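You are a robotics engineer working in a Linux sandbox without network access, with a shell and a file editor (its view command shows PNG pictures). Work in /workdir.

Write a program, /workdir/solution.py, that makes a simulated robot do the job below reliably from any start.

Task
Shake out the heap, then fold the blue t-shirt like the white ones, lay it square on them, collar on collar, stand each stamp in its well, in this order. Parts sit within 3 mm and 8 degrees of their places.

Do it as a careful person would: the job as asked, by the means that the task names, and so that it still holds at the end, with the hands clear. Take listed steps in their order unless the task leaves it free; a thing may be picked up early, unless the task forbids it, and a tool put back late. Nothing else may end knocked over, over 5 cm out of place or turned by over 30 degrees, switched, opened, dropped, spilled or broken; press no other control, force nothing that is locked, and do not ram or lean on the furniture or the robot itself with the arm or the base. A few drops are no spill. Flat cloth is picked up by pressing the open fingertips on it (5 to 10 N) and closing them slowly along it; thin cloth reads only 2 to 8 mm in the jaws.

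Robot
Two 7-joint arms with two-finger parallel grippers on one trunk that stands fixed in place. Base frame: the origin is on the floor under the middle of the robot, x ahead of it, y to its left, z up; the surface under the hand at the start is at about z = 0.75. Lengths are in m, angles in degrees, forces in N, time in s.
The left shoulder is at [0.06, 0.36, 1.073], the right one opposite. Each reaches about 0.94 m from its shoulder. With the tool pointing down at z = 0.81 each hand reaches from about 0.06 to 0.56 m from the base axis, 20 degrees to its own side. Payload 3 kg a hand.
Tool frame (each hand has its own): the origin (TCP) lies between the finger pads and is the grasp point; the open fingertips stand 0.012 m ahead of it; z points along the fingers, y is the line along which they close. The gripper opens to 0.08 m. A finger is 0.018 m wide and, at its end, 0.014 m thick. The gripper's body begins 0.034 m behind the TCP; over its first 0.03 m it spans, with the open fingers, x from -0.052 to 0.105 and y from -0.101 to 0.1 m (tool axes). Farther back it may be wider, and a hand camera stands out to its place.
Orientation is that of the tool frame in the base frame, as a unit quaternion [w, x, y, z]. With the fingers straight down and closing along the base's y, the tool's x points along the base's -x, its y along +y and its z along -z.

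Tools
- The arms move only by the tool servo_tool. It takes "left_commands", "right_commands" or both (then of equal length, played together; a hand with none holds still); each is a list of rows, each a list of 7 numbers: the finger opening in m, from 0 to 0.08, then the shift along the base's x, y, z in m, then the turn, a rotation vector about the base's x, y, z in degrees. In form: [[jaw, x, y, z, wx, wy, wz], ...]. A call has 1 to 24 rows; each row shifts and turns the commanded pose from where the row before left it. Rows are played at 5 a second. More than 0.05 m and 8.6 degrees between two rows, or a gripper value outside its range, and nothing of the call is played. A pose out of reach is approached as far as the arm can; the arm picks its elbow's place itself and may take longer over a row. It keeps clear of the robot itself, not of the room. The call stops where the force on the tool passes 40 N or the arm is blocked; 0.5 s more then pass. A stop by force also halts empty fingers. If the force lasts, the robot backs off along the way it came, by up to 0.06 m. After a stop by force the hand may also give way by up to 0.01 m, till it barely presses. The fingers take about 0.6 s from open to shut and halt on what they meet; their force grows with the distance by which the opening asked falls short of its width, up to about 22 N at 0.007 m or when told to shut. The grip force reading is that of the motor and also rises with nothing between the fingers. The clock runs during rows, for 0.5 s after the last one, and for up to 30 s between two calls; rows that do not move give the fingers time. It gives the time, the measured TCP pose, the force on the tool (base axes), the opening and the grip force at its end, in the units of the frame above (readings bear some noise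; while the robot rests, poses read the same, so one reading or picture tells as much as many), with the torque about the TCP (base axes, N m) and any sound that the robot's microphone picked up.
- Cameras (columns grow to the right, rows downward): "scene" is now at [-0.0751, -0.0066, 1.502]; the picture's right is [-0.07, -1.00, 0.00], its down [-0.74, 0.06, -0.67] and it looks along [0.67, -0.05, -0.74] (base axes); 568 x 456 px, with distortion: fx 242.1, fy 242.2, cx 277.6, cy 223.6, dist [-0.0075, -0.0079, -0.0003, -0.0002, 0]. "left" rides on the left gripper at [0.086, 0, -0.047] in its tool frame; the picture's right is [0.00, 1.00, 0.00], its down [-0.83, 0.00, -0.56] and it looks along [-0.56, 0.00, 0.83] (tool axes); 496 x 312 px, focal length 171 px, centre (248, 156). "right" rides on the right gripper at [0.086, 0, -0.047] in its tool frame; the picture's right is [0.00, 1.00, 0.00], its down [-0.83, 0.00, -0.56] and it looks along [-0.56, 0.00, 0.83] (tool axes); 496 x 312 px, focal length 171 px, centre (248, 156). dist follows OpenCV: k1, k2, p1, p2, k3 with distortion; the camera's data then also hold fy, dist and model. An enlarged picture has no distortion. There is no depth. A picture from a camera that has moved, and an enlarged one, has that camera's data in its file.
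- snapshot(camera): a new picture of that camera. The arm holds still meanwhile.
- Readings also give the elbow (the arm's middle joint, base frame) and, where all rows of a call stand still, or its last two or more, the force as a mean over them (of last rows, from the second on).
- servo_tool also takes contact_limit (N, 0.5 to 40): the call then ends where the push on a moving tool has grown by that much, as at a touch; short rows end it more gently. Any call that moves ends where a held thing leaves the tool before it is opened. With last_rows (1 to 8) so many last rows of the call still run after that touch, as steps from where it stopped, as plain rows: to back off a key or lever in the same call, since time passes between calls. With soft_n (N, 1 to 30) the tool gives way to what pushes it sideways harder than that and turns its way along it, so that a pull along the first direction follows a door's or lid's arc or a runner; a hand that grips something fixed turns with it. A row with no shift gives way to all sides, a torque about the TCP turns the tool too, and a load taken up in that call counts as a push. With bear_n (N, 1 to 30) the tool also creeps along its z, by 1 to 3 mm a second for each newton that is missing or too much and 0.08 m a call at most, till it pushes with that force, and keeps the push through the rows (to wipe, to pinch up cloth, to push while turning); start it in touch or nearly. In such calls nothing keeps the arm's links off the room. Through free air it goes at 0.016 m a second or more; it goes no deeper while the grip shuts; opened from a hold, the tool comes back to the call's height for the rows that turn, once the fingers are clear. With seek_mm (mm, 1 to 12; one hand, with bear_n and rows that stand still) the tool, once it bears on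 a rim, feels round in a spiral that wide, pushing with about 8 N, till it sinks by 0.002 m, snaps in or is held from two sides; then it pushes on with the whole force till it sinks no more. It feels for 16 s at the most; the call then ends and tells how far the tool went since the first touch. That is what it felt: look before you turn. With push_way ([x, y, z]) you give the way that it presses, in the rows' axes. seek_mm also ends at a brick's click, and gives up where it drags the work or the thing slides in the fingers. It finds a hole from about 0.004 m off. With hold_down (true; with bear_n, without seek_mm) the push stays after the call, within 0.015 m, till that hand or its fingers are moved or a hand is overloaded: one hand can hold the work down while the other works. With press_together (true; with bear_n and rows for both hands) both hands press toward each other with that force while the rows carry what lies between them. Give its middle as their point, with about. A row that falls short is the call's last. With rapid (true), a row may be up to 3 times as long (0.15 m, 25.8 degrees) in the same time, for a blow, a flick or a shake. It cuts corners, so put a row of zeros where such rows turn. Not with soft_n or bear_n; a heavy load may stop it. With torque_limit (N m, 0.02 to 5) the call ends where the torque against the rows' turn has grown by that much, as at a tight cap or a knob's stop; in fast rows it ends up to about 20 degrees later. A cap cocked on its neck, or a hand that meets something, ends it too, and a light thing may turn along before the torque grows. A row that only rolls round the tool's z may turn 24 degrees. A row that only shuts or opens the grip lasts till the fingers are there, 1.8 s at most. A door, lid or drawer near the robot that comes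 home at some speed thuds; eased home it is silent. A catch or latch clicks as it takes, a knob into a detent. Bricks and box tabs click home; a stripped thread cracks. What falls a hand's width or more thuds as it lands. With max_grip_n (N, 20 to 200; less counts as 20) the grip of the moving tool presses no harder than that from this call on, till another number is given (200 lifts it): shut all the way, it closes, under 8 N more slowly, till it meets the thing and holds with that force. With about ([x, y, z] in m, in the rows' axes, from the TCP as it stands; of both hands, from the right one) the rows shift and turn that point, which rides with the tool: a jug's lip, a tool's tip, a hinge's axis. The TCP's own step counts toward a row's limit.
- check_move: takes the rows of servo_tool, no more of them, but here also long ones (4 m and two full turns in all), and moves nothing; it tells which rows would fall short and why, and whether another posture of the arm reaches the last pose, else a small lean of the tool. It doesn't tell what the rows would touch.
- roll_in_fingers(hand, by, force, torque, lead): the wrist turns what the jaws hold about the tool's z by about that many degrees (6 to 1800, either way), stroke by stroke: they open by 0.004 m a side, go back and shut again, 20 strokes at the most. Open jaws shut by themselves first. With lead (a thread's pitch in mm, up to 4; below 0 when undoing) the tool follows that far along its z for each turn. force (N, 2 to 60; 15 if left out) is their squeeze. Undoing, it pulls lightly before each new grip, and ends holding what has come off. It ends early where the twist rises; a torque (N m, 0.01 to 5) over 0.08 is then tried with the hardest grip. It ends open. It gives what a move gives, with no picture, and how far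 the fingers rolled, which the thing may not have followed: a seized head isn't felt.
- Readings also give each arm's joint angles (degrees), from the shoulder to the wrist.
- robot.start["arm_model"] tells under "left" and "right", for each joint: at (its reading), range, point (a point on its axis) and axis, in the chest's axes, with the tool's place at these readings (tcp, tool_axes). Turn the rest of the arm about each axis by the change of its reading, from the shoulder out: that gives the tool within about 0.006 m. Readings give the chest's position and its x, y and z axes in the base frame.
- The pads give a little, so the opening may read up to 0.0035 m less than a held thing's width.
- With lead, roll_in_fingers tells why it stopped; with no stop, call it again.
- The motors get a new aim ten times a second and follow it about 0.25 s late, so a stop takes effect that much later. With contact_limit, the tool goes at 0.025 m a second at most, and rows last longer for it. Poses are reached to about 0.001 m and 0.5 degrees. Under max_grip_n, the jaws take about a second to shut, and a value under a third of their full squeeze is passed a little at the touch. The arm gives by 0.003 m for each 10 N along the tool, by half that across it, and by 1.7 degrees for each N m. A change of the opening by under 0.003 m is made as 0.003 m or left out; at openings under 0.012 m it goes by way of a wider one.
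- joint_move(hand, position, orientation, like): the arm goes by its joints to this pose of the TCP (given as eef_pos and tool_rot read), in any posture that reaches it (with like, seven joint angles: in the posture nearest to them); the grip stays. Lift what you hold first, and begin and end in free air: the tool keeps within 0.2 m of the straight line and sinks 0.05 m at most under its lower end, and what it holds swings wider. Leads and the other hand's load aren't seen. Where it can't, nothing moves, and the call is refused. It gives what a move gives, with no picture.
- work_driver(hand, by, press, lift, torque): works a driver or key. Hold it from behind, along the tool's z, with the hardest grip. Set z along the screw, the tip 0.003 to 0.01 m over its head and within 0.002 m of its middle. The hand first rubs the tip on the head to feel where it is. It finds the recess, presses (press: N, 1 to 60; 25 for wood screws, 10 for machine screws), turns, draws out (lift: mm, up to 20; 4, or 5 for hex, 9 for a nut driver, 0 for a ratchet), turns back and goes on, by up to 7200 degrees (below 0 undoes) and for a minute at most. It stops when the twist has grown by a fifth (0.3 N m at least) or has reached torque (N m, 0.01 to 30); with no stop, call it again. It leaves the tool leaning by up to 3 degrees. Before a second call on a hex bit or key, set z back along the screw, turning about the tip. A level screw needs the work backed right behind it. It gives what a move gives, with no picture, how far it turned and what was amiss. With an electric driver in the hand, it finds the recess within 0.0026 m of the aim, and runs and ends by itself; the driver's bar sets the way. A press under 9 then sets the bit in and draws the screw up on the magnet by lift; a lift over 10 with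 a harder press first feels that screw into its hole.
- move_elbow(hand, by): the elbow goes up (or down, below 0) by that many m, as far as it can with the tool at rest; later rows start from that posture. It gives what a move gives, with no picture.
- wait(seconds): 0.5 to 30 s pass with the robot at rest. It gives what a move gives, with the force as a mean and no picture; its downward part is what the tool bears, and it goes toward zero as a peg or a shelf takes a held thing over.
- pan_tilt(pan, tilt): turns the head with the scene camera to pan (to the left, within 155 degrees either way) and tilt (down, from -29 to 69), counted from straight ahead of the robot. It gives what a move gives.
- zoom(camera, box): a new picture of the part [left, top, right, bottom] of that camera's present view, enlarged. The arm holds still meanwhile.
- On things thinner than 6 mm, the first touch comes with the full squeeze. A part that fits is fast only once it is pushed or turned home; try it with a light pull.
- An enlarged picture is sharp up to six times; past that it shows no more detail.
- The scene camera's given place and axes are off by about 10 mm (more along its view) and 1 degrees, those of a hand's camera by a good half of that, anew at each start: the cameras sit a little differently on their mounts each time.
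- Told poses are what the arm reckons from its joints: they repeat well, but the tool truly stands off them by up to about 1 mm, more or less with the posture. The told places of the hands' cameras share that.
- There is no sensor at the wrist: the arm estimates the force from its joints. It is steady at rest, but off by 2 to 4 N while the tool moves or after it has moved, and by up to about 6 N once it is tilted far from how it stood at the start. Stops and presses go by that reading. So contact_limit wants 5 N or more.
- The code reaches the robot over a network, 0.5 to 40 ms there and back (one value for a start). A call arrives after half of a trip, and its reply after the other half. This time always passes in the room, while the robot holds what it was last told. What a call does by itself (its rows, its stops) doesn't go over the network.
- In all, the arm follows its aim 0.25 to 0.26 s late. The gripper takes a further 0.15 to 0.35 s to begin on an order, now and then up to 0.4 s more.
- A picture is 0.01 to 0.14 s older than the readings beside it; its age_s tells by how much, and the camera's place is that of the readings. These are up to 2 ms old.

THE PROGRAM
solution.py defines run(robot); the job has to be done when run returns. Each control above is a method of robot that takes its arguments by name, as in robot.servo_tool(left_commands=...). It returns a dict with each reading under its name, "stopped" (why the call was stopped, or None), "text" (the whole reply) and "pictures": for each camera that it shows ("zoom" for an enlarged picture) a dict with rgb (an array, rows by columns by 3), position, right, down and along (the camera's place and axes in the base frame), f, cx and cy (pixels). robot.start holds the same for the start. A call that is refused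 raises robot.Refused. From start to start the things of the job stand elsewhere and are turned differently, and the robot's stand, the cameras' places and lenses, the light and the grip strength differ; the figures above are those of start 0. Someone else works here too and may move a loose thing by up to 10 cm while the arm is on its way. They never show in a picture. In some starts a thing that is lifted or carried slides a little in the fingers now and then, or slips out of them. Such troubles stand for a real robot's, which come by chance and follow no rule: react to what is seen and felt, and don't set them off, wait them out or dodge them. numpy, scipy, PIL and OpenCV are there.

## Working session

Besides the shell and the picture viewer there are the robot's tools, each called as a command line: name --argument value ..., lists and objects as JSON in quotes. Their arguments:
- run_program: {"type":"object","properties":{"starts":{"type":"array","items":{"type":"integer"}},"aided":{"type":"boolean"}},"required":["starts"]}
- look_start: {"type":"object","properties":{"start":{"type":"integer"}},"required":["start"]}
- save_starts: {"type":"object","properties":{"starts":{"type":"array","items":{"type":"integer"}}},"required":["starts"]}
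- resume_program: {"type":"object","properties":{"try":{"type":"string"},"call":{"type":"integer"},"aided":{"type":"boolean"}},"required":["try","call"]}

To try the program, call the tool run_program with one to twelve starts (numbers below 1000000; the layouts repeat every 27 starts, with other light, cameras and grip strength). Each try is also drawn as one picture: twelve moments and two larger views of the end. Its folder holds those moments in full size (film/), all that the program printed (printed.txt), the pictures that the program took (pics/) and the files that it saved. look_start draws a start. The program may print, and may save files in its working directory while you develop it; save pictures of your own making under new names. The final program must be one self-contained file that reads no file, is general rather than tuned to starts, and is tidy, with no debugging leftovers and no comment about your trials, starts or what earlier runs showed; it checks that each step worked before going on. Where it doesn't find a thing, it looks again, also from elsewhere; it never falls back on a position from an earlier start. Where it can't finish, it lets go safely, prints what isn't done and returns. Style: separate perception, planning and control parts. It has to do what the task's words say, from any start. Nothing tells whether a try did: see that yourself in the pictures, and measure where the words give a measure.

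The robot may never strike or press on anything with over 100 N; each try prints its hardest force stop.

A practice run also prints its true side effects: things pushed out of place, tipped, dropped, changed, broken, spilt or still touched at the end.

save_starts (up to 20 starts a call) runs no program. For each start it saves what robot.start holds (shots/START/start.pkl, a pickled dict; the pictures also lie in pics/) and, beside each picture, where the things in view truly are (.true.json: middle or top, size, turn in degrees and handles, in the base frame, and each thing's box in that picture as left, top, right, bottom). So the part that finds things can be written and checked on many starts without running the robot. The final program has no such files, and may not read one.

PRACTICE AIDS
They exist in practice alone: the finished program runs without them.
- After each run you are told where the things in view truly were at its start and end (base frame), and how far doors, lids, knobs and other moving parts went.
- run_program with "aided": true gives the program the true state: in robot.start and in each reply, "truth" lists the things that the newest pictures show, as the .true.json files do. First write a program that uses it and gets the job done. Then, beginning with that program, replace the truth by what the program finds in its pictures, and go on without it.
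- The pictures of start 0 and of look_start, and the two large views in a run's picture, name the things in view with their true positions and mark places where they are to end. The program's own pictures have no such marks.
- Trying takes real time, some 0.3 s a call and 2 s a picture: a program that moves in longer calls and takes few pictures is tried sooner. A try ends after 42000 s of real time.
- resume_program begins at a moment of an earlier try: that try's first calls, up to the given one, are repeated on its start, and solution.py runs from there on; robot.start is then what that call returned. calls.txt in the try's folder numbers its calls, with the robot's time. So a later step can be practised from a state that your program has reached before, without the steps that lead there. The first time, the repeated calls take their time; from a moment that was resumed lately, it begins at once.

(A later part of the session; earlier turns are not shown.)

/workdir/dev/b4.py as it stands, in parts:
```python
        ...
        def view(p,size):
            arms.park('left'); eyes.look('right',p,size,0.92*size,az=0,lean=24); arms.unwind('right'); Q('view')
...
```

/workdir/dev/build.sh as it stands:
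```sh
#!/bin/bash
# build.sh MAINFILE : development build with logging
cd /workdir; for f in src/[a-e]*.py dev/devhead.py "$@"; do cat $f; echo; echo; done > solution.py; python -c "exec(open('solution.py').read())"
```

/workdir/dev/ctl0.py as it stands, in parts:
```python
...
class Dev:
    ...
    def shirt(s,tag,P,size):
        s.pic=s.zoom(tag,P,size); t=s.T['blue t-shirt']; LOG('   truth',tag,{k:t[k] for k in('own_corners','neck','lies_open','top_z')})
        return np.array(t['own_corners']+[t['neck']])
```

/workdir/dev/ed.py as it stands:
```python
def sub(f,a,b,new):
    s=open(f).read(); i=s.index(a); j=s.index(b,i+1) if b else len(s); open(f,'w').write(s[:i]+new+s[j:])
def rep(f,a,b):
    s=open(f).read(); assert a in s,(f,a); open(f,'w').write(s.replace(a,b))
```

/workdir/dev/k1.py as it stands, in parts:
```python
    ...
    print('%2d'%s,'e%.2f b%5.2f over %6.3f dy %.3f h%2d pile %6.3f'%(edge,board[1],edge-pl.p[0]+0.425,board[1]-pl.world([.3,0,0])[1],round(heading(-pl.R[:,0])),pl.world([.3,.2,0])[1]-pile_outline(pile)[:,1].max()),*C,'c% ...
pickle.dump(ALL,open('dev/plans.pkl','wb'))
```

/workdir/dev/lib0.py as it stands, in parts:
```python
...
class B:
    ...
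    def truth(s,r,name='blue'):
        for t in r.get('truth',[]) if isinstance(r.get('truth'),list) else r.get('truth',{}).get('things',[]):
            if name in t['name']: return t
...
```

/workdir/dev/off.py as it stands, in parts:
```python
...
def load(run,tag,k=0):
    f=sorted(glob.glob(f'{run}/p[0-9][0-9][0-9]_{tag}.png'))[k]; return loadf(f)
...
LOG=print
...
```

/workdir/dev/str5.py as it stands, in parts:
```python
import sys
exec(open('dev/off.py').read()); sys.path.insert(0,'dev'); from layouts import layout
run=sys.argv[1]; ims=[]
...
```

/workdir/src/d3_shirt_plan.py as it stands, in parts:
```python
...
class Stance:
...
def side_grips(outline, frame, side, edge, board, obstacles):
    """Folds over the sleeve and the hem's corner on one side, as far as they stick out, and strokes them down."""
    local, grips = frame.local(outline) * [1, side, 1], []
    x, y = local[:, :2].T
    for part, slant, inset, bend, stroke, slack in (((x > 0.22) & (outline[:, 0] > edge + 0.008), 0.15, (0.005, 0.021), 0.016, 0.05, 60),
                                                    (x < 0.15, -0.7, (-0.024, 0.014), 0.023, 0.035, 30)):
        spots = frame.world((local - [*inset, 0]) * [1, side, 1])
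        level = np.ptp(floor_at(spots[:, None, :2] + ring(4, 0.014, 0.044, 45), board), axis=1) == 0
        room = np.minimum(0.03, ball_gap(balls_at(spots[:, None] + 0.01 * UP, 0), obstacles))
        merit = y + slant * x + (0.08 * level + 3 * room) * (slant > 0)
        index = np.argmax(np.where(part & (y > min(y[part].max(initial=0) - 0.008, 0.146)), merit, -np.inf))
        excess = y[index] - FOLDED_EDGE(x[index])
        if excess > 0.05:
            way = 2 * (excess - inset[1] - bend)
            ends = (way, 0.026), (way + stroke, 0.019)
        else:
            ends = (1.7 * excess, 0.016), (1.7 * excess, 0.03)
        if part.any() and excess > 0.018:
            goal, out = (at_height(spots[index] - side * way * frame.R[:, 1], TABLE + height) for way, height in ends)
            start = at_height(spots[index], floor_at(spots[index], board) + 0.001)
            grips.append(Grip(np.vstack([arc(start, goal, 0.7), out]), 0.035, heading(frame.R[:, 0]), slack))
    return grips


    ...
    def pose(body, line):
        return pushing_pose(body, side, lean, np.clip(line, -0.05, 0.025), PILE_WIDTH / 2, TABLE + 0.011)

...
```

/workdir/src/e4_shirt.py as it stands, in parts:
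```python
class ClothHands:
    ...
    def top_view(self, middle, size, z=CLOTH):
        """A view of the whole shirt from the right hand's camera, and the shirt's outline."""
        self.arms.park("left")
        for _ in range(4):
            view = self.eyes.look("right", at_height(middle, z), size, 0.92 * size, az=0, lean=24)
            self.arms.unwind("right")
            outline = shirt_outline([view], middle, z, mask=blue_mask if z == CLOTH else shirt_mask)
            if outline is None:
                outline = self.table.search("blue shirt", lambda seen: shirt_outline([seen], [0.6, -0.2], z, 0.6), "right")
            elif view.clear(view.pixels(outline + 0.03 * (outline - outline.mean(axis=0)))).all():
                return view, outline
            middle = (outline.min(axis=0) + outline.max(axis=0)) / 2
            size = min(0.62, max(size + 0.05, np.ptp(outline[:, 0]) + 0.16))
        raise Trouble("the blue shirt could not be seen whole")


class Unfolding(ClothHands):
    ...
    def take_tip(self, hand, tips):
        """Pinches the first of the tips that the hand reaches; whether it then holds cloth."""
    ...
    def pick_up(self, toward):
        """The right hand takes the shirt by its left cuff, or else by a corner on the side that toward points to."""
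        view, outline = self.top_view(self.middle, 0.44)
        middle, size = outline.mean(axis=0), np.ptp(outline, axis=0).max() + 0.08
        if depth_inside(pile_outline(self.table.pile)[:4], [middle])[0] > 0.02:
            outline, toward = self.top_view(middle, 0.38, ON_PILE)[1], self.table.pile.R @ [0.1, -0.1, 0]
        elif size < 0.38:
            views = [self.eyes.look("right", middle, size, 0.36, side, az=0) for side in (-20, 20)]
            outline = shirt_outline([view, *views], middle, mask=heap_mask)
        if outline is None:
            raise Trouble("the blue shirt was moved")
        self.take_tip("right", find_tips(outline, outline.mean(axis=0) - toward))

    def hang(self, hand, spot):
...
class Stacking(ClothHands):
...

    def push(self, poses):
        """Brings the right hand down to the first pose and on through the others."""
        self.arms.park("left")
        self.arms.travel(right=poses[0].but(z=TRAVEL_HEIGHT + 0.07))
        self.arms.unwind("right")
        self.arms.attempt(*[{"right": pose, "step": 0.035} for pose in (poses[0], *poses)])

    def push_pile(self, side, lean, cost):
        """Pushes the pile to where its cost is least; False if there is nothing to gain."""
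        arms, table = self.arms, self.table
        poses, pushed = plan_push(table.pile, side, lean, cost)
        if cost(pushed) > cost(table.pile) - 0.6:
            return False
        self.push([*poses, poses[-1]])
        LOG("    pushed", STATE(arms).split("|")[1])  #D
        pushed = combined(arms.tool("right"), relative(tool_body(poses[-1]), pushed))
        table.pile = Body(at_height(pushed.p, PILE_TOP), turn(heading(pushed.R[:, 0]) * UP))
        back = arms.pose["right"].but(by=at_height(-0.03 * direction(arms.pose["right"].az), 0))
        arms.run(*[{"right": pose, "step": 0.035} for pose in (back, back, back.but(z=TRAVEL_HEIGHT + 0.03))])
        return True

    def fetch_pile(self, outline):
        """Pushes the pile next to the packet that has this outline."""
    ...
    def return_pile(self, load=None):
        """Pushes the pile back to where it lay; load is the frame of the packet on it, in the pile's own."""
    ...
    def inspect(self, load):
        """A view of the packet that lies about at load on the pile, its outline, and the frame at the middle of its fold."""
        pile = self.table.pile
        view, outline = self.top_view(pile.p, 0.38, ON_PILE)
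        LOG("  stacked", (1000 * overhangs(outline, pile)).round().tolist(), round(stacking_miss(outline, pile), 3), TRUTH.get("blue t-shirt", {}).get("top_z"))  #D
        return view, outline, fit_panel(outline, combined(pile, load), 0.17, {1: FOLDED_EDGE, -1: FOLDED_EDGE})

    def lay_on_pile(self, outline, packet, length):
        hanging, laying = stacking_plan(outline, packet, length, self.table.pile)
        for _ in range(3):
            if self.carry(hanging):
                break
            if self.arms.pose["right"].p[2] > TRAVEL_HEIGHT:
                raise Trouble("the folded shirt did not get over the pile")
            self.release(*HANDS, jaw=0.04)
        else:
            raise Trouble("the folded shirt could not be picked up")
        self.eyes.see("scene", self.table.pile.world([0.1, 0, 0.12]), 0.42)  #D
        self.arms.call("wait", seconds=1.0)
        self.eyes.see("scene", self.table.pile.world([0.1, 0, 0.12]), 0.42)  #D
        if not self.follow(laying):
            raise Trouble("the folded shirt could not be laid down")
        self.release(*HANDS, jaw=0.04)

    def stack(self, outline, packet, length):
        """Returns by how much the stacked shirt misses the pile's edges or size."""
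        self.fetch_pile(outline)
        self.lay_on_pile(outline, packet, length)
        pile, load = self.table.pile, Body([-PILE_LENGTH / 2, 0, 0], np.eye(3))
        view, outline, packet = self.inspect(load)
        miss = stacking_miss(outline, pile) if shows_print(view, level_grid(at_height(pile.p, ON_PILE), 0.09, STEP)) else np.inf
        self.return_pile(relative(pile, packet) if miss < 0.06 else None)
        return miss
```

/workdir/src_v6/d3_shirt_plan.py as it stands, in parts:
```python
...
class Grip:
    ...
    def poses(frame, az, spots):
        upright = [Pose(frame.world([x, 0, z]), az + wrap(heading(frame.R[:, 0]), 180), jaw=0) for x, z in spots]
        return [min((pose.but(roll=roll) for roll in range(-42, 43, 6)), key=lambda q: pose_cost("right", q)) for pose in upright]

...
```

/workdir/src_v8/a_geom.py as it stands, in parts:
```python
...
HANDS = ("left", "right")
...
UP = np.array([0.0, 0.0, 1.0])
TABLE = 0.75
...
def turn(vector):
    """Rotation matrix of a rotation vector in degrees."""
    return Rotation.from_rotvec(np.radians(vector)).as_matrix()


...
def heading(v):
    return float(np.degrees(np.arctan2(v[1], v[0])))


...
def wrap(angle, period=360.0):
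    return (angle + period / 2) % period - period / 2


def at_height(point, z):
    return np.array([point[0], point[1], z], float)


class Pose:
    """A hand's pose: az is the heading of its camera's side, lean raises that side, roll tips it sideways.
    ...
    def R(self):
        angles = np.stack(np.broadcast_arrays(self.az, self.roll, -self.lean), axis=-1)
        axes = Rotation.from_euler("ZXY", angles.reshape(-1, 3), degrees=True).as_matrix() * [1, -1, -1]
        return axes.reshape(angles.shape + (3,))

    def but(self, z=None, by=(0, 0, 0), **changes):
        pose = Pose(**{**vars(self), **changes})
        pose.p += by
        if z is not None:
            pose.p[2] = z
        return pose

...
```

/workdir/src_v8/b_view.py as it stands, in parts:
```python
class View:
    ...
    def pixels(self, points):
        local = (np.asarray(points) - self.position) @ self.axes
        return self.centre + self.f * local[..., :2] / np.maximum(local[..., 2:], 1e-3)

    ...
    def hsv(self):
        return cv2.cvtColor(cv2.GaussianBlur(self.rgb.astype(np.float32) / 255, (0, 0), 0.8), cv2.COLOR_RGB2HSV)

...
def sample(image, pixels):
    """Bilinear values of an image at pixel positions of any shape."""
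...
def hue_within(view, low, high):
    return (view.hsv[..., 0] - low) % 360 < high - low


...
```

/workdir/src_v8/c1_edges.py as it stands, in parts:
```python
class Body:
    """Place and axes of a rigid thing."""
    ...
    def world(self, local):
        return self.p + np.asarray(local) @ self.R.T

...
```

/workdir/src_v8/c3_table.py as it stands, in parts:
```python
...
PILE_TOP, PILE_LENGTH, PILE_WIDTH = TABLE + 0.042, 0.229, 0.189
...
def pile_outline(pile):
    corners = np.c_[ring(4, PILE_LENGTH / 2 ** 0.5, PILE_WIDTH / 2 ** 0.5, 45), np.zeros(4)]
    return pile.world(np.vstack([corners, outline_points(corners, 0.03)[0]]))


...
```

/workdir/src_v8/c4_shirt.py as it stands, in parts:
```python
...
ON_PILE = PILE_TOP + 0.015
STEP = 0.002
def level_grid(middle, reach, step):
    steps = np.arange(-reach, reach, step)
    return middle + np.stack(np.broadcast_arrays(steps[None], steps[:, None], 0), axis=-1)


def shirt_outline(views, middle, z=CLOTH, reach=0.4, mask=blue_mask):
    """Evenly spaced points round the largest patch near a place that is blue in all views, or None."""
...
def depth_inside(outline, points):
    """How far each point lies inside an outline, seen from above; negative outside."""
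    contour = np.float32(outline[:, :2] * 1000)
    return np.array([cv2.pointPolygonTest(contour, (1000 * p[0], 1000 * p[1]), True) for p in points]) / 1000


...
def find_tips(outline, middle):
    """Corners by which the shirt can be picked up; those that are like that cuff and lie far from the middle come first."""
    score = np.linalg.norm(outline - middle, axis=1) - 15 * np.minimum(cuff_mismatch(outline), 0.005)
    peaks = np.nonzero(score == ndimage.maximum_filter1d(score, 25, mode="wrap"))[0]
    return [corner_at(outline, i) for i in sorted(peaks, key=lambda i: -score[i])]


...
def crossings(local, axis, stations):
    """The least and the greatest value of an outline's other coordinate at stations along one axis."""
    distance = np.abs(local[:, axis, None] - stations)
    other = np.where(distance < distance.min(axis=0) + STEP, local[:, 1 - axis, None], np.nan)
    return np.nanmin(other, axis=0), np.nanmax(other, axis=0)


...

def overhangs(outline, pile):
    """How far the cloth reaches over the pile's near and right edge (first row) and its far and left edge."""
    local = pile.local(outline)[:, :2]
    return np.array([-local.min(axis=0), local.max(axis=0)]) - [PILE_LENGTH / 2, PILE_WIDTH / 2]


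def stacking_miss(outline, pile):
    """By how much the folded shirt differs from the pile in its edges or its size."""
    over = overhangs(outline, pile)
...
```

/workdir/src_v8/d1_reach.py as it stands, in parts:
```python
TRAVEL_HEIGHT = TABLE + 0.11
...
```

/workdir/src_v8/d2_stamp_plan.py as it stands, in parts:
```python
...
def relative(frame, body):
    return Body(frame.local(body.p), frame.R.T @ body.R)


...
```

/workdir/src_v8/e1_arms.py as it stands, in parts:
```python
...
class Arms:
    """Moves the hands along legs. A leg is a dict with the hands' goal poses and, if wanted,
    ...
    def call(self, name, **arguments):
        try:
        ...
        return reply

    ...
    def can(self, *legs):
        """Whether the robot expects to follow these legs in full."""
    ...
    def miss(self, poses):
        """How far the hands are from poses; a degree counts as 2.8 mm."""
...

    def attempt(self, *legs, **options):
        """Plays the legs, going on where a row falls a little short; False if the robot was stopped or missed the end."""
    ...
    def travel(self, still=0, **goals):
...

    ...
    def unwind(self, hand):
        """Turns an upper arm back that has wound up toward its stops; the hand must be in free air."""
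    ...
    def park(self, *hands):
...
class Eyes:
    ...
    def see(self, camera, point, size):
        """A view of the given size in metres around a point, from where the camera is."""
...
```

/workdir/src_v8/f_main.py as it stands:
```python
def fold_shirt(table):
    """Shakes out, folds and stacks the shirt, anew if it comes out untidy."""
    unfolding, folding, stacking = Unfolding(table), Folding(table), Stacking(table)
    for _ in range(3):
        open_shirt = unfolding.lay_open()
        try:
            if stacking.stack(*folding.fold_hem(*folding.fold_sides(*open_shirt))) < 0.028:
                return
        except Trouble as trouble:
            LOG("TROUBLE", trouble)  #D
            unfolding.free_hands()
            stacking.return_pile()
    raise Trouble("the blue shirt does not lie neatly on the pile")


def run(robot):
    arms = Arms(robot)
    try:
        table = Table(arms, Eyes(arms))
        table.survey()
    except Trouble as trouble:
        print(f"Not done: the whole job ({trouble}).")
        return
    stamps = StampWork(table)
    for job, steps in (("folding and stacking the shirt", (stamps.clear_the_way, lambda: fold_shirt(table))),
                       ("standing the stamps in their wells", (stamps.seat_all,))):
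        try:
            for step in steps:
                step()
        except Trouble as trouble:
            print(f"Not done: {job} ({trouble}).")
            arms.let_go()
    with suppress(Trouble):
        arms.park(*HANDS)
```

View /workdir/v/a.png

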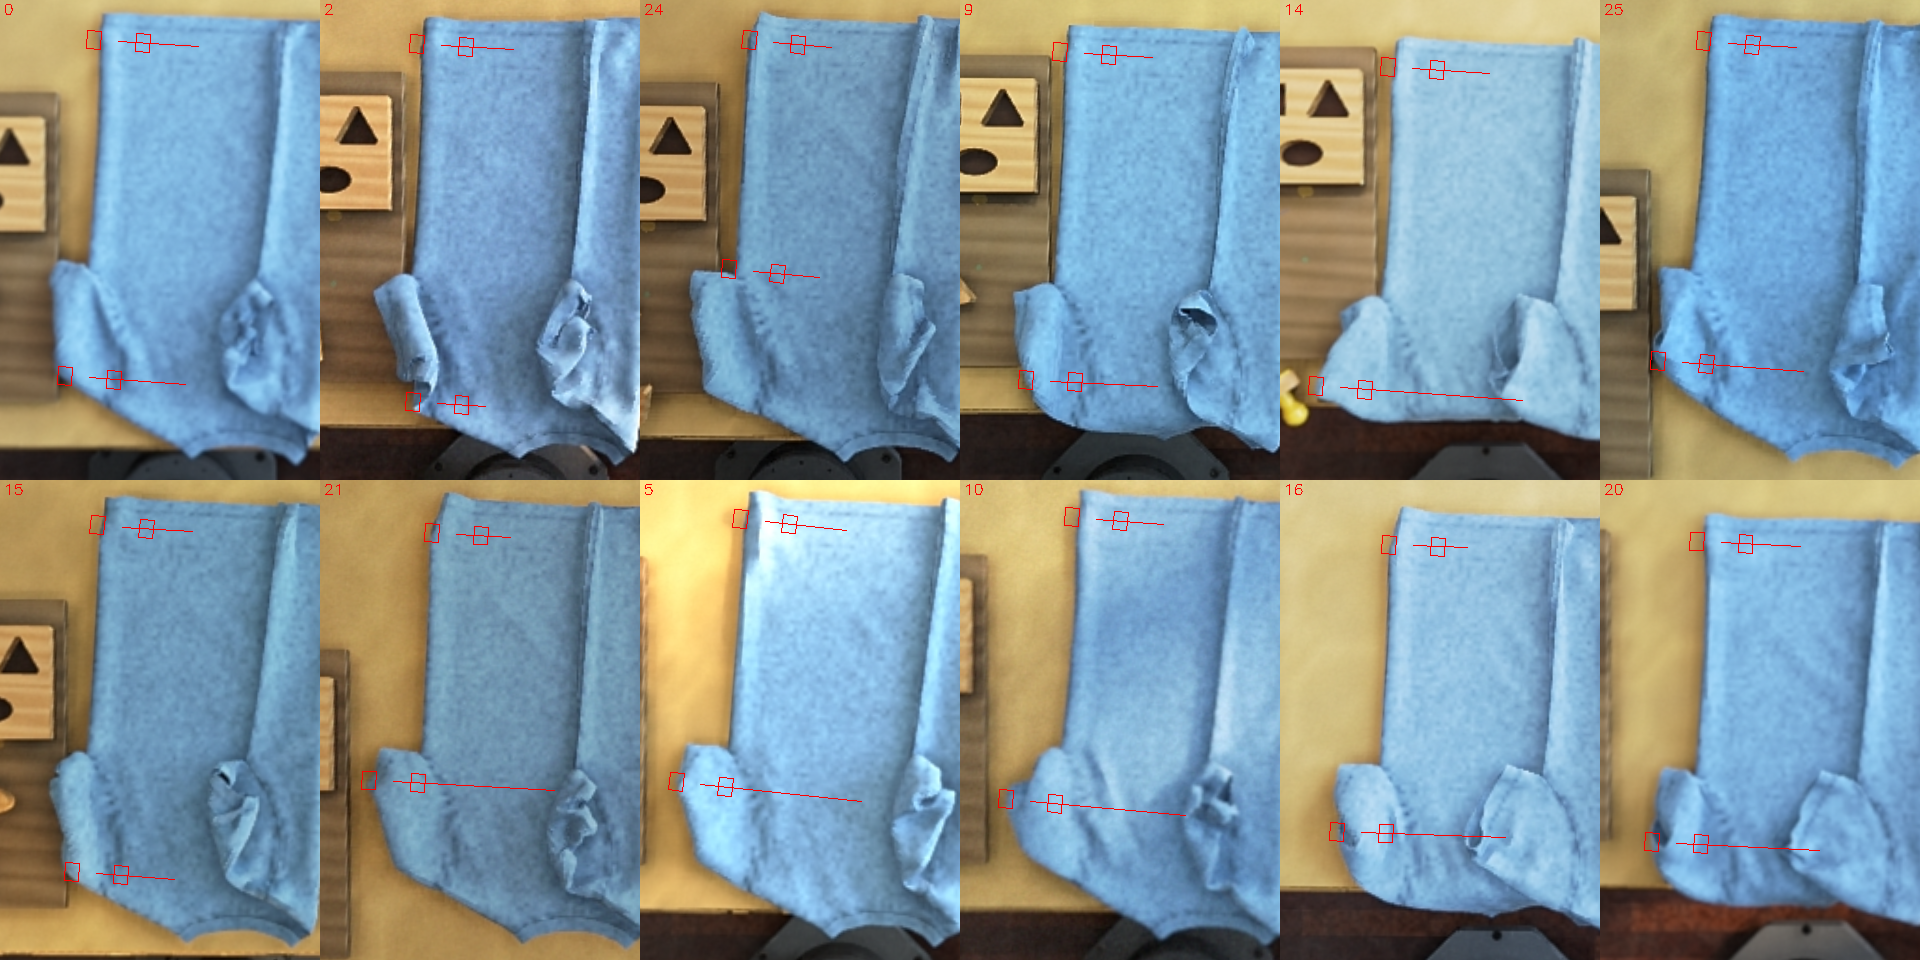

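```bash
cd /workdir && sed -n '/^def shows_print/,/^def crossings/p' src/c4_shirt.py && sed -n '/^def shirt_outline/,/^def hanging_spots/p' src/c4_shirt.py && sed -n '/^def hanging_spots/,/^def shows_print/p' src/c4_shirt.py; sed -n '/def find_pile/,/^    def [a-e,g-z]/p' src/e2_survey.py; cat dev/devhead.py
```

```text
def shows_print(view, spots):
    """Whether the coloured marks of the shirt's front show within a grid of points."""
    blue = sample(blue_mask(view).astype(np.float32), view.pixels(spots)) > 0.5
    marked = hue_within(view, 70, 168) | hue_within(view, 245, 365)
    marked = sample((marked & (view.hsv[..., 1] > 0.25)).astype(np.float32), view.pixels(spots)) > 0.5
    LOG("    print", (marked & ndimage.binary_closing(blue, iterations=12)).sum())  #D
    return (marked & ndimage.binary_closing(blue, iterations=12)).sum() * STEP ** 2 > 0.0006


def crossings(local, axis, stations):
def shirt_outline(views, middle, z=CLOTH, reach=0.4, mask=blue_mask):
    """Evenly spaced points round the largest patch near a place that is blue in all views, or None."""
    spots = level_grid(at_height(middle, z), reach, STEP / 2)
    blue = np.ones(spots.shape[:2], bool)
    for view in views:
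        pixels = view.pixels(spots)
        blue &= (sample(ndimage.binary_opening(mask(view)).astype(np.float32), pixels) > 0.5) & view.clear(pixels)
    contours = cv2.findContours(blue.astype(np.uint8), cv2.RETR_EXTERNAL, cv2.CHAIN_APPROX_NONE)[0]
    contour = max(contours, key=cv2.contourArea, default=None)
    if contour is None or cv2.contourArea(contour) * (STEP / 2) ** 2 < 0.003:
        return None
    outline = ndimage.gaussian_filter1d(spots[contour[:, 0, 1], contour[:, 0, 0]], 1.5, axis=0, mode="wrap")
    run = np.cumsum(np.linalg.norm(outline - np.roll(outline, 1, axis=0), axis=1))
    return np.transpose([np.interp(np.arange(0, run[-1], STEP), run, values) for values in outline.T])


def depth_inside(outline, points):
    """How far each point lies inside an outline, seen from above; negative outside."""
    contour = np.float32(outline[:, :2] * 1000)
    return np.array([cv2.pointPolygonTest(contour, (1000 * p[0], 1000 * p[1]), True) for p in points]) / 1000


def corner_at(outline, index):
    """The point at which a corner of the outline is pinched, and the heading from the corner into the cloth."""
    corner = outline[index]
    inward = unit(outline.take(index + np.r_[-14:-7, 8:15], axis=0, mode="wrap").mean(axis=0) - corner)
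    if depth_inside(outline, [corner + 0.015 * inward])[0] < 0.002:
        inward = unit(outline.mean(axis=0) - corner)
    return corner + 0.022 * inward, heading(inward)


def cuff_mismatch(outline):
    """For each outline point, how far the shape there is from the upper corner of the left cuff, seen from the back."""
    points, steps = outline[:, :2] @ [1, -1j], np.arange(-36, 15)
    model = STEP * np.where(steps < 0, steps, 1j * steps)
    seen = np.array([np.roll(points, -step) for step in steps])
    model, seen = model - model.mean(), seen - seen.mean(axis=0)
    return np.sqrt(np.mean(np.abs(seen - np.outer(model, np.exp(1j * np.angle(model.conj() @ seen)))) ** 2, axis=0))


def find_tips(outline, middle):
    """Corners by which the shirt can be picked up; those that are like that cuff and lie far from the middle come first."""
    score = np.linalg.norm(outline - middle, axis=1) - 15 * np.minimum(cuff_mismatch(outline), 0.005)
    peaks = np.nonzero(score == ndimage.maximum_filter1d(score, 25, mode="wrap"))[0]
    return [corner_at(outline, i) for i in sorted(peaks, key=lambda i: -score[i])]


def hanging_spots(left, right):
def hanging_spots(left, right):
    """A grid of points, row by row downward, in the upright plane under two points."""
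    sideways, down = np.arange(-0.3, 0.3, STEP), np.arange(HANGING_TOP, 0.5, STEP)
    return (left + right) / 2 + sideways[:, None] * unit(left - right) - down[:, None, None] * UP


def hanging_shape(view, spots):
    """The cloth that is seen on a grid of hanging spots."""
    blue = ndimage.binary_fill_holes(sample(blue_mask(view).astype(np.float32), view.pixels(spots)) > 0.5)
    labels = ndimage.label(ndimage.binary_opening(blue, iterations=3))[0]
    return labels == 1 + np.argmax(np.bincount(labels.ravel(), minlength=2)[1:])


def hangs_square(shape):
    """Whether the shirt hangs with straight sides and a level hem."""
    if shape.any(axis=1).sum() * STEP < 0.15:
        return False
    LOG("    square", shape.any(axis=1).sum(), round(shape.sum() / np.prod(cv2.minAreaRect(np.float32(np.argwhere(shape)))[1]), 2))  #D
    return shape.sum() > 0.82 * np.prod(cv2.minAreaRect(np.float32(np.argwhere(shape)))[1])


def diagonal_match(shape, hem_hand):
    """How like a shape is to the shirt hanging from a corner of the hem in one hand and the far cuff in the other."""
    length = HANGING_TOP + STEP * shape.any(axis=1).sum()
    corners = (HANGING_DIAGONAL * [SIDE[hem_hand], length] - [0, HANGING_TOP]) / STEP + [shape.shape[1] / 2, 0]
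    model = cv2.fillPoly(np.zeros(shape.shape, np.uint8), [np.int32(corners)], 1) > 0
    return (model & shape).sum() / (model | shape).sum()


def shows_print(view, spots):
    def find_pile(self):
        """Measures the pile's place anew, from right above it."""
        for _ in range(3):
            if seen := spot_pile(self.eyes.look("right", self.pile.p, 0.4, 0.3)):
                self.pile = seen[0]
                return
            self.arms.park("right")
            self.pile = self.search("white pile", spot_pile, "right")[0]
        raise Trouble("the white pile could not be measured")

    def check_holder(self):
import time,pickle,sys,traceback
T0=time.time(); KEPT=[0]; TRUTH={}; CLOCK=[0]
def LOG(*a):
    with open('log.txt','a') as f: print(f'{CLOCK[0]:.0f}/{time.time()-T0:.0f}',*a,file=f)
def TEXT(s): return ' '.join(l for l in s.get('text','').split('\n') if not l.startswith(('left_','right_','time','chest','head','stopped')))[:260]
def STATE(A):
    L=A.state; return ' | '.join(f"{h[0]} {np.round(L[h+'_eef_pos'],3).tolist()} w={L[h+'_width']} F={L[h+'_wrist_force']} q={np.round(L[h+'_joint angles']).astype(int).tolist()}" for h in HANDS)
def KEEP(eyes,cam,pic):
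    f=sys._getframe(2)
    while f.f_code.co_name in('look','see','<listcomp>','<lambda>','overviews','top_view'): f=f.f_back
    KEPT[0]+=1; st=eyes.arms.state; n=f'p{KEPT[0]:03d}_{f.f_code.co_name}'; CLOCK[0]=st['time_s']
    for t in st.get('truth') or []:
        if t['name']!='folded white t-shirt' or t['centre'][2]>0.77: TRUTH[t['name']]=t
    cv2.imwrite(n+'.png',pic['rgb'][...,::-1])
    pickle.dump(dict(cam=cam,mount=eyes.mounts[cam],pic={k:v for k,v in pic.items() if k!='rgb'},state={k:v for k,v in st.items() if k not in('pictures','text','truth','arm_model')},truth=dict(TRUTH)),open(n+'.pkl','wb'))
NAME={'red':'round stamp','green':'square stamp','orange':'triangular stamp','purple':'hexagonal stamp','yellow':'oval stamp'}
def TRUE(A,c,b):
    t=TRUTH.get(NAME[c]); return f'p{KEPT[0]} '+(f"true err {((b.world([0,0,.0255])-t['centre'])*1000).round(1)} tilt {t['tilt']}" if t else '')
def NEAR(p):
    t=TRUTH.get('blue t-shirt')
    if not t: return ''
    d=np.linalg.norm(np.array(t['own_corners'])[:,:2]-p[:2],axis=1); return f'corner {d.argmin()} at {d.min()*1000:.0f}'
```

```bash
cd /workdir && python - <<'E'
exec(open('dev/ed.py').read())
f='src/d3_shirt_plan.py'
rep(f,'(outline[:, 0] > edge + 0.008), 0.15,','(outline[:, 0] > edge + 0.008), 0.28,')
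rep(f,'''        index = np.argmax(np.where(part & (y > min(y[part].max(initial=0) - 0.008, 0.146)), merit, -np.inf))''','''        outer = (y > y[part].max(initial=0) - 0.016) | ((x > 0.3) & (y > 0.135))
        index = np.argmax(np.where(part & outer, merit, -np.inf))''')
f='src/c4_shirt.py'
sub(f,'def overhangs',None,'''def untidiness(view, outline, pile):
    """The stacked shirt's greatest flaw as a share of what is allowed: edges, size, loose ends, corners or an off middle."""
    local, spots = pile.local(outline)[:, :2], level_grid(at_height(pile.p, ON_PILE), 0.07, STEP)
    chest_mark = spots[sample((hue_within(view, 80, 168) & (view.hsv[..., 1] > 0.2)).astype(np.float32), view.pixels(spots)) > 0.5]
    if len(chest_mark) < 30:
        return np.inf
    reach = np.array([-local.min(axis=0), local.max(axis=0)])
    over = reach - [PILE_LENGTH / 2, PILE_WIDTH / 2]
    right, left = np.median(crossings(local, 0, np.linspace(-0.085, 0.075)), axis=1)
    near = np.median(crossings(local, 1, np.linspace(-0.065, 0.065))[0])
    flaws = (np.abs(over).max() / 0.025, np.abs(over.sum(axis=0)).max() / 0.025,
             max(reach[0, 0] + near, reach[0, 1] + right, reach[1, 1] - left) / 0.015,
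             -depth_inside(outline, pile_outline(pile)[:4]).min() / 0.05,
             abs(np.median(pile.local(chest_mark)[:, 1]) - (left + right) / 2) / 0.022)
    LOG("  neat", (1000 * over).round().astype(int).tolist(), "w", round(1000 * (left - right)), np.round(flaws, 2), TRUTH.get("blue t-shirt", {}).get("top_z"))  #D
    return max(flaws)
''')
E
cat > dev/neat.py <<'E'
import sys
exec(open('dev/off.py').read()); TRUTH={}
for s in sys.argv[2:]:
    v=load(f'runs/{sys.argv[1]}_start{s}','inspect',0); p=v.truth['folded white t-shirt']; pile=Body(at_height(p['centre'],PILE_TOP),turn(wrap(p['yaw']+90)*UP))
    L=[l for l in open(f'runs/{sys.argv[1]}_start{s}/log.txt') if ' pile [' in l][-1]
    print(s,pile.p[:2],round(heading(pile.R[:,0])),L[L.index('['):-1],end=''); untidiness(v,shirt_outline([v],pile.p,ON_PILE,mask=shirt_mask),pile)
E
python dev/neat.py 021 0 2 5 14 15 16 9 10 20 21 24 25
```

```text
0 [ 0.563 -0.376] 11 [ 0.564 -0.376  0.792] 11 0.1  neat [[-8, -2], [1, 14]] w 191 [0.55 0.45 0.47 0.41 0.55] None
2 [ 0.584 -0.351] 8 [ 0.585 -0.349  0.792] 8 0.1  neat [[-4, 5], [5, 15]] w 197 [0.59 0.81 0.44 0.62 1.34] None
5 [ 0.649 -0.291] 14 [ 0.65  -0.292  0.792] 13 1.0  neat [[-7, -4], [1, 24]] w 192 [0.96 0.81 0.71 0.5  0.78] None
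14 [ 0.627 -0.355] 34 [ 0.629 -0.353  0.792] 34 1.0  neat [[-10, -2], [-2, 15]] w 174 [0.61 0.53 1.36 0.79 1.07] None
15 [ 0.587 -0.324] 7 [ 0.589 -0.323  0.792] 8 0.0  neat [[-13, 1], [7, 16]] w 189 [0.65 0.67 0.64 0.53 0.79] None
16 [ 0.627 -0.317] 15 [ 0.626 -0.317  0.792] 15 0.3  neat [[11, 0], [-5, 25]] w 198 [1.01 1.02 0.74 0.51 0.92] None
9 [ 0.562 -0.388] 17 [ 0.563 -0.387  0.792] 17 0.6  neat [[-11, 8], [3, 30]] w 200 [1.19 1.51 0.99 0.52 1.27] None
10 [ 0.608 -0.324] 13 [ 0.608 -0.323  0.792] 13 0.2  neat [[2, -9], [-1, 29]] w 194 [1.18 0.83 0.73 0.51 1.29] None
20 [ 0.634 -0.329] 21 [ 0.634 -0.328  0.792] 21 0.5  neat [[-10, -14], [-8, 14]] w 178 [0.55 0.69 0.41 0.6  0.59] None
21 [ 0.431 -0.466] 14 [ 0.431 -0.465  0.792] 14 0.2  neat [[7, -11], [-12, 5]] w 172 [0.5  0.23 0.43 0.82 0.08] None
24 [ 0.531 -0.395] 5 [ 0.531 -0.394  0.792] 5 0.2  neat [[-6, -5], [-4, 11]] w 184 [0.44 0.4  0.38 0.48 0.87] None
25 [ 0.484 -0.441] 13 [ 0.483 -0.441  0.792] 13 0.4  neat [[1, -11], [-2, 22]] w 186 [0.88 0.46 0.64 0.57 0.57] None
```

```bash
cd /workdir && python - <<'E'
exec(open('dev/ed.py').read())
f='src/c4_shirt.py'
rep(f,'''    right, left = np.median(crossings(local, 0, np.linspace(-0.085, 0.075)), axis=1)
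''','''    right, left = map(np.percentile, crossings(local, 0, np.linspace(-0.085, 0.075)), (72, 28))
''')
f='src/e4_shirt.py'
rep(f,'''        LOG("  stacked", (1000 * overhangs(outline, pile)).round().tolist(), round(stacking_miss(outline, pile), 3), TRUTH.get("blue t-shirt", {}).get("top_z"))  #D
''','')
sub(f,'    def stack(self',None,'''    def stack(self, outline, packet, length):
        """Returns the untidiness of the stacked shirt."""
        self.fetch_pile(outline)
        self.lay_on_pile(outline, packet, length)
        pile = self.table.pile
        view, outline, packet = self.inspect(Body([-PILE_LENGTH / 2, 0, 0], np.eye(3)))
        flaw = untidiness(view, outline, pile)
        self.return_pile(relative(pile, packet) if depth_inside(outline, [pile.p])[0] > 0.04 else None)
        return flaw
''')
sub(f,'    def push(self, poses):','    def push_pile','')
rep(f,'''        self.push([*poses, poses[-1]])
''','''        arms.park("left")
        arms.travel(right=poses[0].but(z=TRAVEL_HEIGHT + 0.07))
        arms.unwind("right")
        arms.attempt(*[{"right": pose, "step": 0.035} for pose in (poses[0], *poses, poses[-1])])
''')
rep(f,'''        self.take_tip("right", find_tips(outline, outline.mean(axis=0) - toward))
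''','''        if self.take_tip("right", find_tips(outline, outline.mean(axis=0) - toward)) and on_pile:
            self.arms.run({"right": self.arms.pose["right"].but(p=at_height(self.table.pile.p, TABLE + 0.36)), "step": 0.06})
''')
rep(f,'''        if depth_inside(pile_outline(self.table.pile)[:4], [middle])[0] > 0.02:
''','''        if on_pile := depth_inside(pile_outline(self.table.pile)[:4], [middle])[0] > 0.02:
''')
rep(f,'''        self.eyes.see("scene", self.table.pile.world([0.1, 0, 0.12]), 0.42)  #D
        self.arms.call("wait", seconds=1.0)
''','''        self.arms.call("wait", seconds=1.0)
''')
rep('src/f_main.py','< 0.028:','< 1:')
E
python dev/neat.py 021 0 2 5 14 15 16 9 10 20 21 24 25 | sed 's/\[.*neat//'
sed -i "s#pickle.dump(ALL,open('dev/plans.pkl','wb'))#pickle.dump(ALL,open('dev/plans%d.pkl'%min(ALL),'wb'))#" dev/k1.py
(python dev/k1.py 0 1 2 3 4 5 6 7 9 10 11 12 > /tmp/a.txt &  python dev/k1.py 14 15 16 17 19 20 21 22 23 24 25 26 > /tmp/b.txt; wait); cat /tmp/a.txt /tmp/b.txt | cut -c1-15,53-
```

```text
0  [[-8, -2], [1, 14]] w 187 [0.55 0.45 0.57 0.41 0.55] None
2  [[-4, 5], [5, 15]] w 187 [0.59 0.81 0.86 0.62 1.4 ] None
5  [[-7, -4], [1, 24]] w 181 [0.96 0.81 1.11 0.5  0.76] None
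14  [[-10, -2], [-2, 15]] w 158 [0.61 0.53 2.21 0.79 1.29] None
15  [[-13, 1], [7, 16]] w 178 [0.65 0.67 0.97 0.53 0.75] None
16  [[11, 0], [-5, 25]] w 185 [1.01 1.02 1.07 0.51 1.1 ] None
9  [[-11, 8], [3, 30]] w 187 [1.19 1.51 1.43 0.52 1.27] None
10  [[2, -9], [-1, 29]] w 184 [1.18 0.83 1.34 0.51 1.09] None
20  [[-10, -14], [-8, 14]] w 172 [0.55 0.69 0.78 0.6  0.47] None
21  [[7, -11], [-12, 5]] w 165 [0.5  0.23 0.65 0.82 0.1 ] None
24  [[-6, -5], [-4, 11]] w 176 [0.44 0.4  0.67 0.48 0.86] None
25  [[1, -11], [-2, 22]] w 177 [0.88 0.46 1.23 0.57 0.38] None
 0 e0.37 b 0.03 1.5(l0 r0) 0.7(l-15 r0) 2.6(l-45 r-90) c0.0 spare 0.014 gap 0.042 rs 0.41
 1 e0.32 b-0.02 0.9(l-15 r0) 0.5(l0 r0) 3.2(l-45 r-90) c0.1 spare 0.011 gap 0.046 rs 0.45
 2 e0.42 b 0.03 2.3(l-45 r0) 2.3(l0 r15) 3.7(l-30 r-75) c0.0 spare 0.017 gap 0.040 rs 0.41
 3 e0.37 b-0.02 1.0(l-15 r0) 0.5(l0 r0) 3.1(l-45 r-90) c0.4 spare 0.004 gap 0.044 rs 0.39
 4 e0.37 b 0.18 1.3(l-30 r0) 1.5(r15 l0) 2.4(l-45 r-90) c0.0 spare 0.015 gap 0.043 rs 0.40
 5 e0.42 b 0.13 1.6(l-45 r0) 1.7(r0 l0) 2.4(l-45 r-90) c0.4 spare 0.012 gap 0.042 rs 0.34
 6 e0.42 b 0.08 2.2(l-45 r0) 2.6(l-15 r15) 2.9(l-30 r-75) c0.0 spare 0.018 gap 0.039 rs 0.42
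 7 e0.37 b 0.03 1.0(l0 r0) 0.8(l0 r0) 2.4(l-45 r-90) c0.1 spare 0.022 gap 0.043 rs 0.41
 9 e0.42 b-0.02 1.3(l0 r0) 0.9(l0 r0) 4.1(l-45 r-90) c0.7 spare -0.001 gap 0.042 rs 0.37
10 e0.42 b 0.13 2.1(l-45 r0) 3.0(r0 l-15) 2.4(l-45 r-90) c0.1 spare 0.014 gap 0.039 rs 0.38
11 e0.42 b 0.03 2.3(l-45 r0) 2.3(l0 r15) 3.7(l-30 r-75) c0.1 spare 0.015 gap 0.040 rs 0.41
12 e0.37 b 0.03 1.0(l0 r0) 0.8(l0 r0) 2.4(l-45 r-90) c0.1 spare 0.011 gap 0.043 rs 0.41
14 e0.47 b 0.03 2.6(l-45 r0) 7.7(r15 l-30) 4.4(l-30 r-75) c0.7 spare -0.000 gap 0.039 rs 0.33
15 e0.32 b 0.13 0.7(l-15 r0) 0.5(r0 l0) 2.4(l-45 r-90) c0.0 spare 0.017 gap 0.051 rs 0.40
16 e0.47 b 0.18 2.2(l-45 r0) 3.1(r0 l-15) 2.9(l-45 r-90) c0.1 spare 0.013 gap 0.038 rs 0.37
17 e0.32 b 0.03 0.8(l0 r0) 0.7(l15 r0) 3.0(l-45 r-90) c0.1 spare 0.016 gap 0.047 rs 0.41
19 e0.37 b 0.03 1.0(l0 r0) 0.8(l0 r0) 2.4(l-45 r-90) c0.0 spare 0.016 gap 0.043 rs 0.44
20 e0.47 b 0.13 2.4(l-45 r0) 4.1(r0 l-15) 3.8(l-30 r-75) c0.2 spare 0.010 gap 0.039 rs 0.37
21 e0.27 b 0.03 0.9(l-15 r0) 0.7(l15 r0) 3.1(l-45 r-90) c0.1 spare 0.011 gap 0.046 rs 0.42
22 e0.37 b 0.08 1.8(l0 r0) 1.3(l0 r0) 2.4(l-45 r-90) c0.1 spare 0.011 gap 0.042 rs 0.40
23 e0.37 b 0.08 1.8(l0 r0) 1.3(l0 r0) 2.4(l-45 r-90) c0.0 spare 0.014 gap 0.042 rs 0.42
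24 e0.37 b-0.02 1.0(l-15 r0) 0.5(l0 r0) 3.1(l-45 r-90) c0.4 spare 0.002 gap 0.044 rs 0.38
25 e0.27 b-0.02 1.2(l-30 r0) 0.6(l-15 r0) 4.0(l-45 r-90) c0.0 spare 0.012 gap 0.045 rs 0.45
26 e0.37 b 0.08 1.2(l-30 r0) 1.1(r0 l0) 2.4(l-45 r-90) c0.0 spare 0.024 gap 0.044 rs 0.39
```

```bash
cd /workdir && python - <<'E'
import pickle,numpy as np
A={**pickle.load(open('dev/plans0.pkl','rb')),**pickle.load(open('dev/plans14.pkl','rb'))}
D={s:[{k:[[*np.round(q['p'],4).tolist(),float(q['az']),float(q['lean']),float(q['roll'])] for q in v] for k,v in g.items()} for g in (A[s][1],A[s][3])] for s in (14,16,20,10,9,25,24,2,6,5,1,4)}
open('dev/b5.py','w').write('PLANS='+repr(D)+'''
def run(robot):
    arms=Arms(robot); part=int(abs(robot.start['left_eef_pos'][0]-0.6162)>0.0005)
    for s in list(PLANS)[part::2]:
      for n,g in enumerate(PLANS[s]):
        try:
            arms.park('left'); arms.travel(right=Pose([.55,-.15,1.15],0,24)); arms.unwind('right')
            plan={k:[Pose(q[:3],*q[3:],0.035) for q in v] for k,v in g.items()}
            arms.travel(**{h:q[0].but(z=TABLE+.12) for h,q in plan.items()})
            legs=[dict(zip(plan,p)) for p in zip(*plan.values())]
            ok=arms.can(*legs)
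            done=arms.attempt(*[{h:p.but(z=max(p.p[2],TABLE+.12)) for h,p in l.items()} for l in legs])
            LOG(s,n,ok,done,round(arms.miss({h:arms.pose[h] for h in HANDS}),4),*[np.round(arms.state[h+'_joint angles']).astype(int) for h in HANDS])
        except Exception: LOG(s,n,traceback.format_exc()[-200:])
''')
E
dev/build.sh dev/b5.py
```

```text
(no output)
```

run_program --starts '[0,1]' --aided true

```text
start 0: the program ran to its end; ended at 180 s after 77 calls; force stops 0; side effects: none; picture: runs/022_start0/film.png
truly, at the start (base frame, m): blue t-shirt middle [0.595, -0.238, 0.782], its own corners (two of the hem, then the upper outer ends) [[0.68, -0.224, 0.752], [0.604, -0.243, 0.751], [0.547, -0.14, 0.751], [0.652, -0.312, 0.751]], the middle of its top edge [0.505, -0.211, 0.752], 20% lying open; stamp holder middle [0.646, 0.126, 0.768], turned -90.0 degrees; round stamp middle [0.434, 0.042, 0.784], turned -55.0 degrees; square stamp middle [0.528, 0.112, 0.784], turned 146.0 degrees; triangular stamp middle [0.465, 0.124, 0.784], turned -115.0 degrees; hexagonal stamp middle [0.544, -0.021, 0.764], turned -147.0 degrees; oval stamp middle [0.44, 0.236, 0.775], turned 153.0 degrees; stamp board middle [0.576, 0.126, 0.754], turned -90.0 degrees; folded white t-shirt middle [0.588, -0.493, 0.781], turned -83.0 degrees; folded white t-shirt middle [0.59, -0.497, 0.76], turned -85.0 degrees
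truly, at the end (base frame, m): blue t-shirt middle [0.595, -0.239, 0.782], its own corners (two of the hem, then the upper outer ends) [[0.68, -0.224, 0.752], [0.604, -0.243, 0.751], [0.547, -0.14, 0.751], [0.652, -0.312, 0.751]], the middle of its top edge [0.505, -0.211, 0.752], 20% lying open; stamp holder middle [0.646, 0.126, 0.768], turned -90.0 degrees; round stamp middle [0.434, 0.042, 0.784], turned -55.0 degrees; square stamp middle [0.528, 0.112, 0.784], turned 146.0 degrees; triangular stamp middle [0.465, 0.124, 0.784], turned -115.0 degrees; hexagonal stamp middle [0.544, -0.021, 0.764], turned -147.0 degrees; oval stamp middle [0.44, 0.236, 0.775], turned 153.0 degrees; folded white t-shirt middle [0.588, -0.493, 0.781], turned -83.0 degrees; folded white t-shirt middle [0.59, -0.497, 0.76], turned -85.0 degrees

start 1: the program ran to its end; ended at 171 s after 75 calls; force stops 0; side effects: none; picture: runs/022_start1/film.png
truly, at the start (base frame, m): blue t-shirt middle [0.545, -0.288, 0.782], its own corners (two of the hem, then the upper outer ends) [[0.63, -0.273, 0.752], [0.554, -0.293, 0.751], [0.497, -0.19, 0.751], [0.602, -0.362, 0.751]], the middle of its top edge [0.456, -0.261, 0.752], 20% lying open; stamp holder middle [0.596, 0.076, 0.768], turned -90.0 degrees; round stamp middle [0.489, -0.039, 0.779], turned 54.0 degrees; square stamp middle [0.361, 0.184, 0.775], turned -132.0 degrees; triangular stamp middle [0.39, -0.008, 0.784], turned 178.0 degrees; hexagonal stamp middle [0.478, 0.103, 0.784], turned -27.0 degrees; oval stamp middle [0.47, 0.184, 0.781], turned -87.0 degrees; stamp board middle [0.526, 0.076, 0.754], turned -90.0 degrees
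truly, at the end (base frame, m): blue t-shirt middle [0.545, -0.288, 0.782], its own corners (two of the hem, then the upper outer ends) [[0.63, -0.273, 0.752], [0.554, -0.293, 0.751], [0.497, -0.19, 0.751], [0.602, -0.362, 0.751]], the middle of its top edge [0.456, -0.261, 0.752], 20% lying open; stamp holder middle [0.596, 0.076, 0.768], turned -90.0 degrees; round stamp middle [0.489, -0.039, 0.779], turned 54.0 degrees; square stamp middle [0.361, 0.184, 0.775], turned -132.0 degrees; triangular stamp middle [0.39, -0.008, 0.784], turned 178.0 degrees; hexagonal stamp middle [0.433, 0.028, 0.784], turned -28.0 degrees; oval stamp middle [0.47, 0.184, 0.781], turned -87.0 degrees; folded white t-shirt middle [0.541, -0.643, 0.781], turned -63.0 degrees; folded white t-shirt middle [0.543, -0.654, 0.76], turned -66.0 degrees; stamp board middle [0.526, 0.076, 0.754], turned -90.0 degrees
```

```bash
cd /workdir; cat runs/022_start*/log.txt | cut -c1-300
```

```text
0/29 14 0 True True 0.0037 [  12   70   31   61  -27   16 -167] [ -43   19   58  152  -28    2 -154]
0/53    unwind right [-100.   25.  131.  130.  -40.   52. -128.] [  26.  -16.   -1.  131.  -15.   44. -146.] 0.0008
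0/78 14 1 True True 0.0022 [ 55  52   2  76 -52  30  19] [ -16   12    3  138   73   34 -191]
0/114 20 0 True True 0.0017 [  17   65   20   63  -26   19 -149] [ -4  10  27 145 -70  14 -92]
0/150 20 1 True True 0.0024 [ 60  47  -6  87 -48  19  15] [ -49   11   41  145   71   22 -182]
0/176    unwind right [ -32.  -27.   53.  131.   18.   44. -169.] [  11.  -17.   14.  132.   -9.   42. -150.] 0.0012
0/195 9 0 True True 0.0016 [ 41  36  21 104 -68  43 -71] [   5   50   16   75  -15   57 -156]
0/263 9 1 True True 0.002 [ 78  64 -20  59 -21  39  12] [ -37    9   12  142   52   40 -187]
0/281    unwind left [  16.   25.  -52.   94.   21.   72. -109.] [-19.  17. -10.  95.   3.  69. -98.] 0.0011
0/317 24 0 True True 0.0014 [ 38  32  23 110 -52  40 -82] [ -10   52   36   80  -33   58 -148]
0/380 24 1 True True 0.0016 [ 79  61 -17  64 -27  37  14] [-119   38   79  150  -21   31 -132]
0/404    unwind left [  18.   25.  -54.   95.   21.   71. -114.] [ -19.   17.  -10.   95.    3.   69. -102.] 0.0013
0/429    unwind right [-109.   21.  138.  130.  -34.   49. -132.] [  25.  -16.    0.  131.  -14.   44. -146.] 0.0005
0/450 6 0 True True 0.0018 [ 32  27  18 119 -67  24 -89] [  16   55    8   66   -9   52 -170]
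0/496 6 1 True True 0.0027 [ 77  45 -23  99 -22   6  -7] [ -18    0   10  155   66   25 -165]
0/542 1 0 True True 0.0012 [ 51  32  12 107 -43  38 -86] [  -7   45   28   87  -24   54 -152]
0/585 1 1 True True 0.0016 [ 93  52 -30  90  -8  13  -9] [ -58   -9   31  162   42   38 -155]
0/34 16 0 True True 0.0013 [  12   66   27   61  -28   28 -153] [ 18  10   7 144 -62  12 -95]
0/83 16 1 True True 0.0019 [ 56  45  -5  91 -53  16  15] [ -25   10   21  144   81   23 -185]
0/123 10 0 True True 0.0012 [  13   66   26   61  -27   28 -152] [ -20   12   44  146  -55   18 -105]
0/166 10 1 True True 0.0016 [ 58  46  -4  90 -54  19  17] [ -92   35   71  153  -15    6 -117]
0/191    unwind right [-103.   23.  134.  129.  -38.   51. -130.] [  27.  -16.   -1.  131.  -16.   44. -145.] 0.0014
0/209 25 0 True True 0.0015 [ 39  37  24 103 -53  37 -96] [  14   41    0   89    0   51 -166]
0/298 25 1 True True 0.0023 [ 82  49 -16  86 -35  19  10] [ -10  -10  -23  164   26   36 -147]
0/338 2 0 True True 0.0017 [ 67  28 -14 116 -54  26 -77] [   8   54   17   70  -18   51 -167]
0/383 2 1 True True 0.0021 [ 80  47 -25  96 -18   8  -7] [ -33    1   23  154   63   26 -166]
0/425 5 0 True True 0.002 [  32   61   -1   62    3   31 -148] [-101   -9  134  149    7   18 -153]
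0/454    unwind right [-105.   22.  135.  129.  -36.   50. -131.] [  26.  -16.   -0.  131.  -15.   43. -146.] 0.0008
0/486 5 1 True True 0.0021 [ 52  42 -17 106 -11  -2 -30] [ -18   32   36  121   58    4 -156]
0/520 4 0 True True 0.0024 [  23   61   14   59  -33   45 -131] [  -1    8   28  149  -45   10 -125]
0/553 4 1 True True 0.0026 [ 64  46  -8  91 -48  16  13] [ -60    4   49  152   64   25 -169]
```

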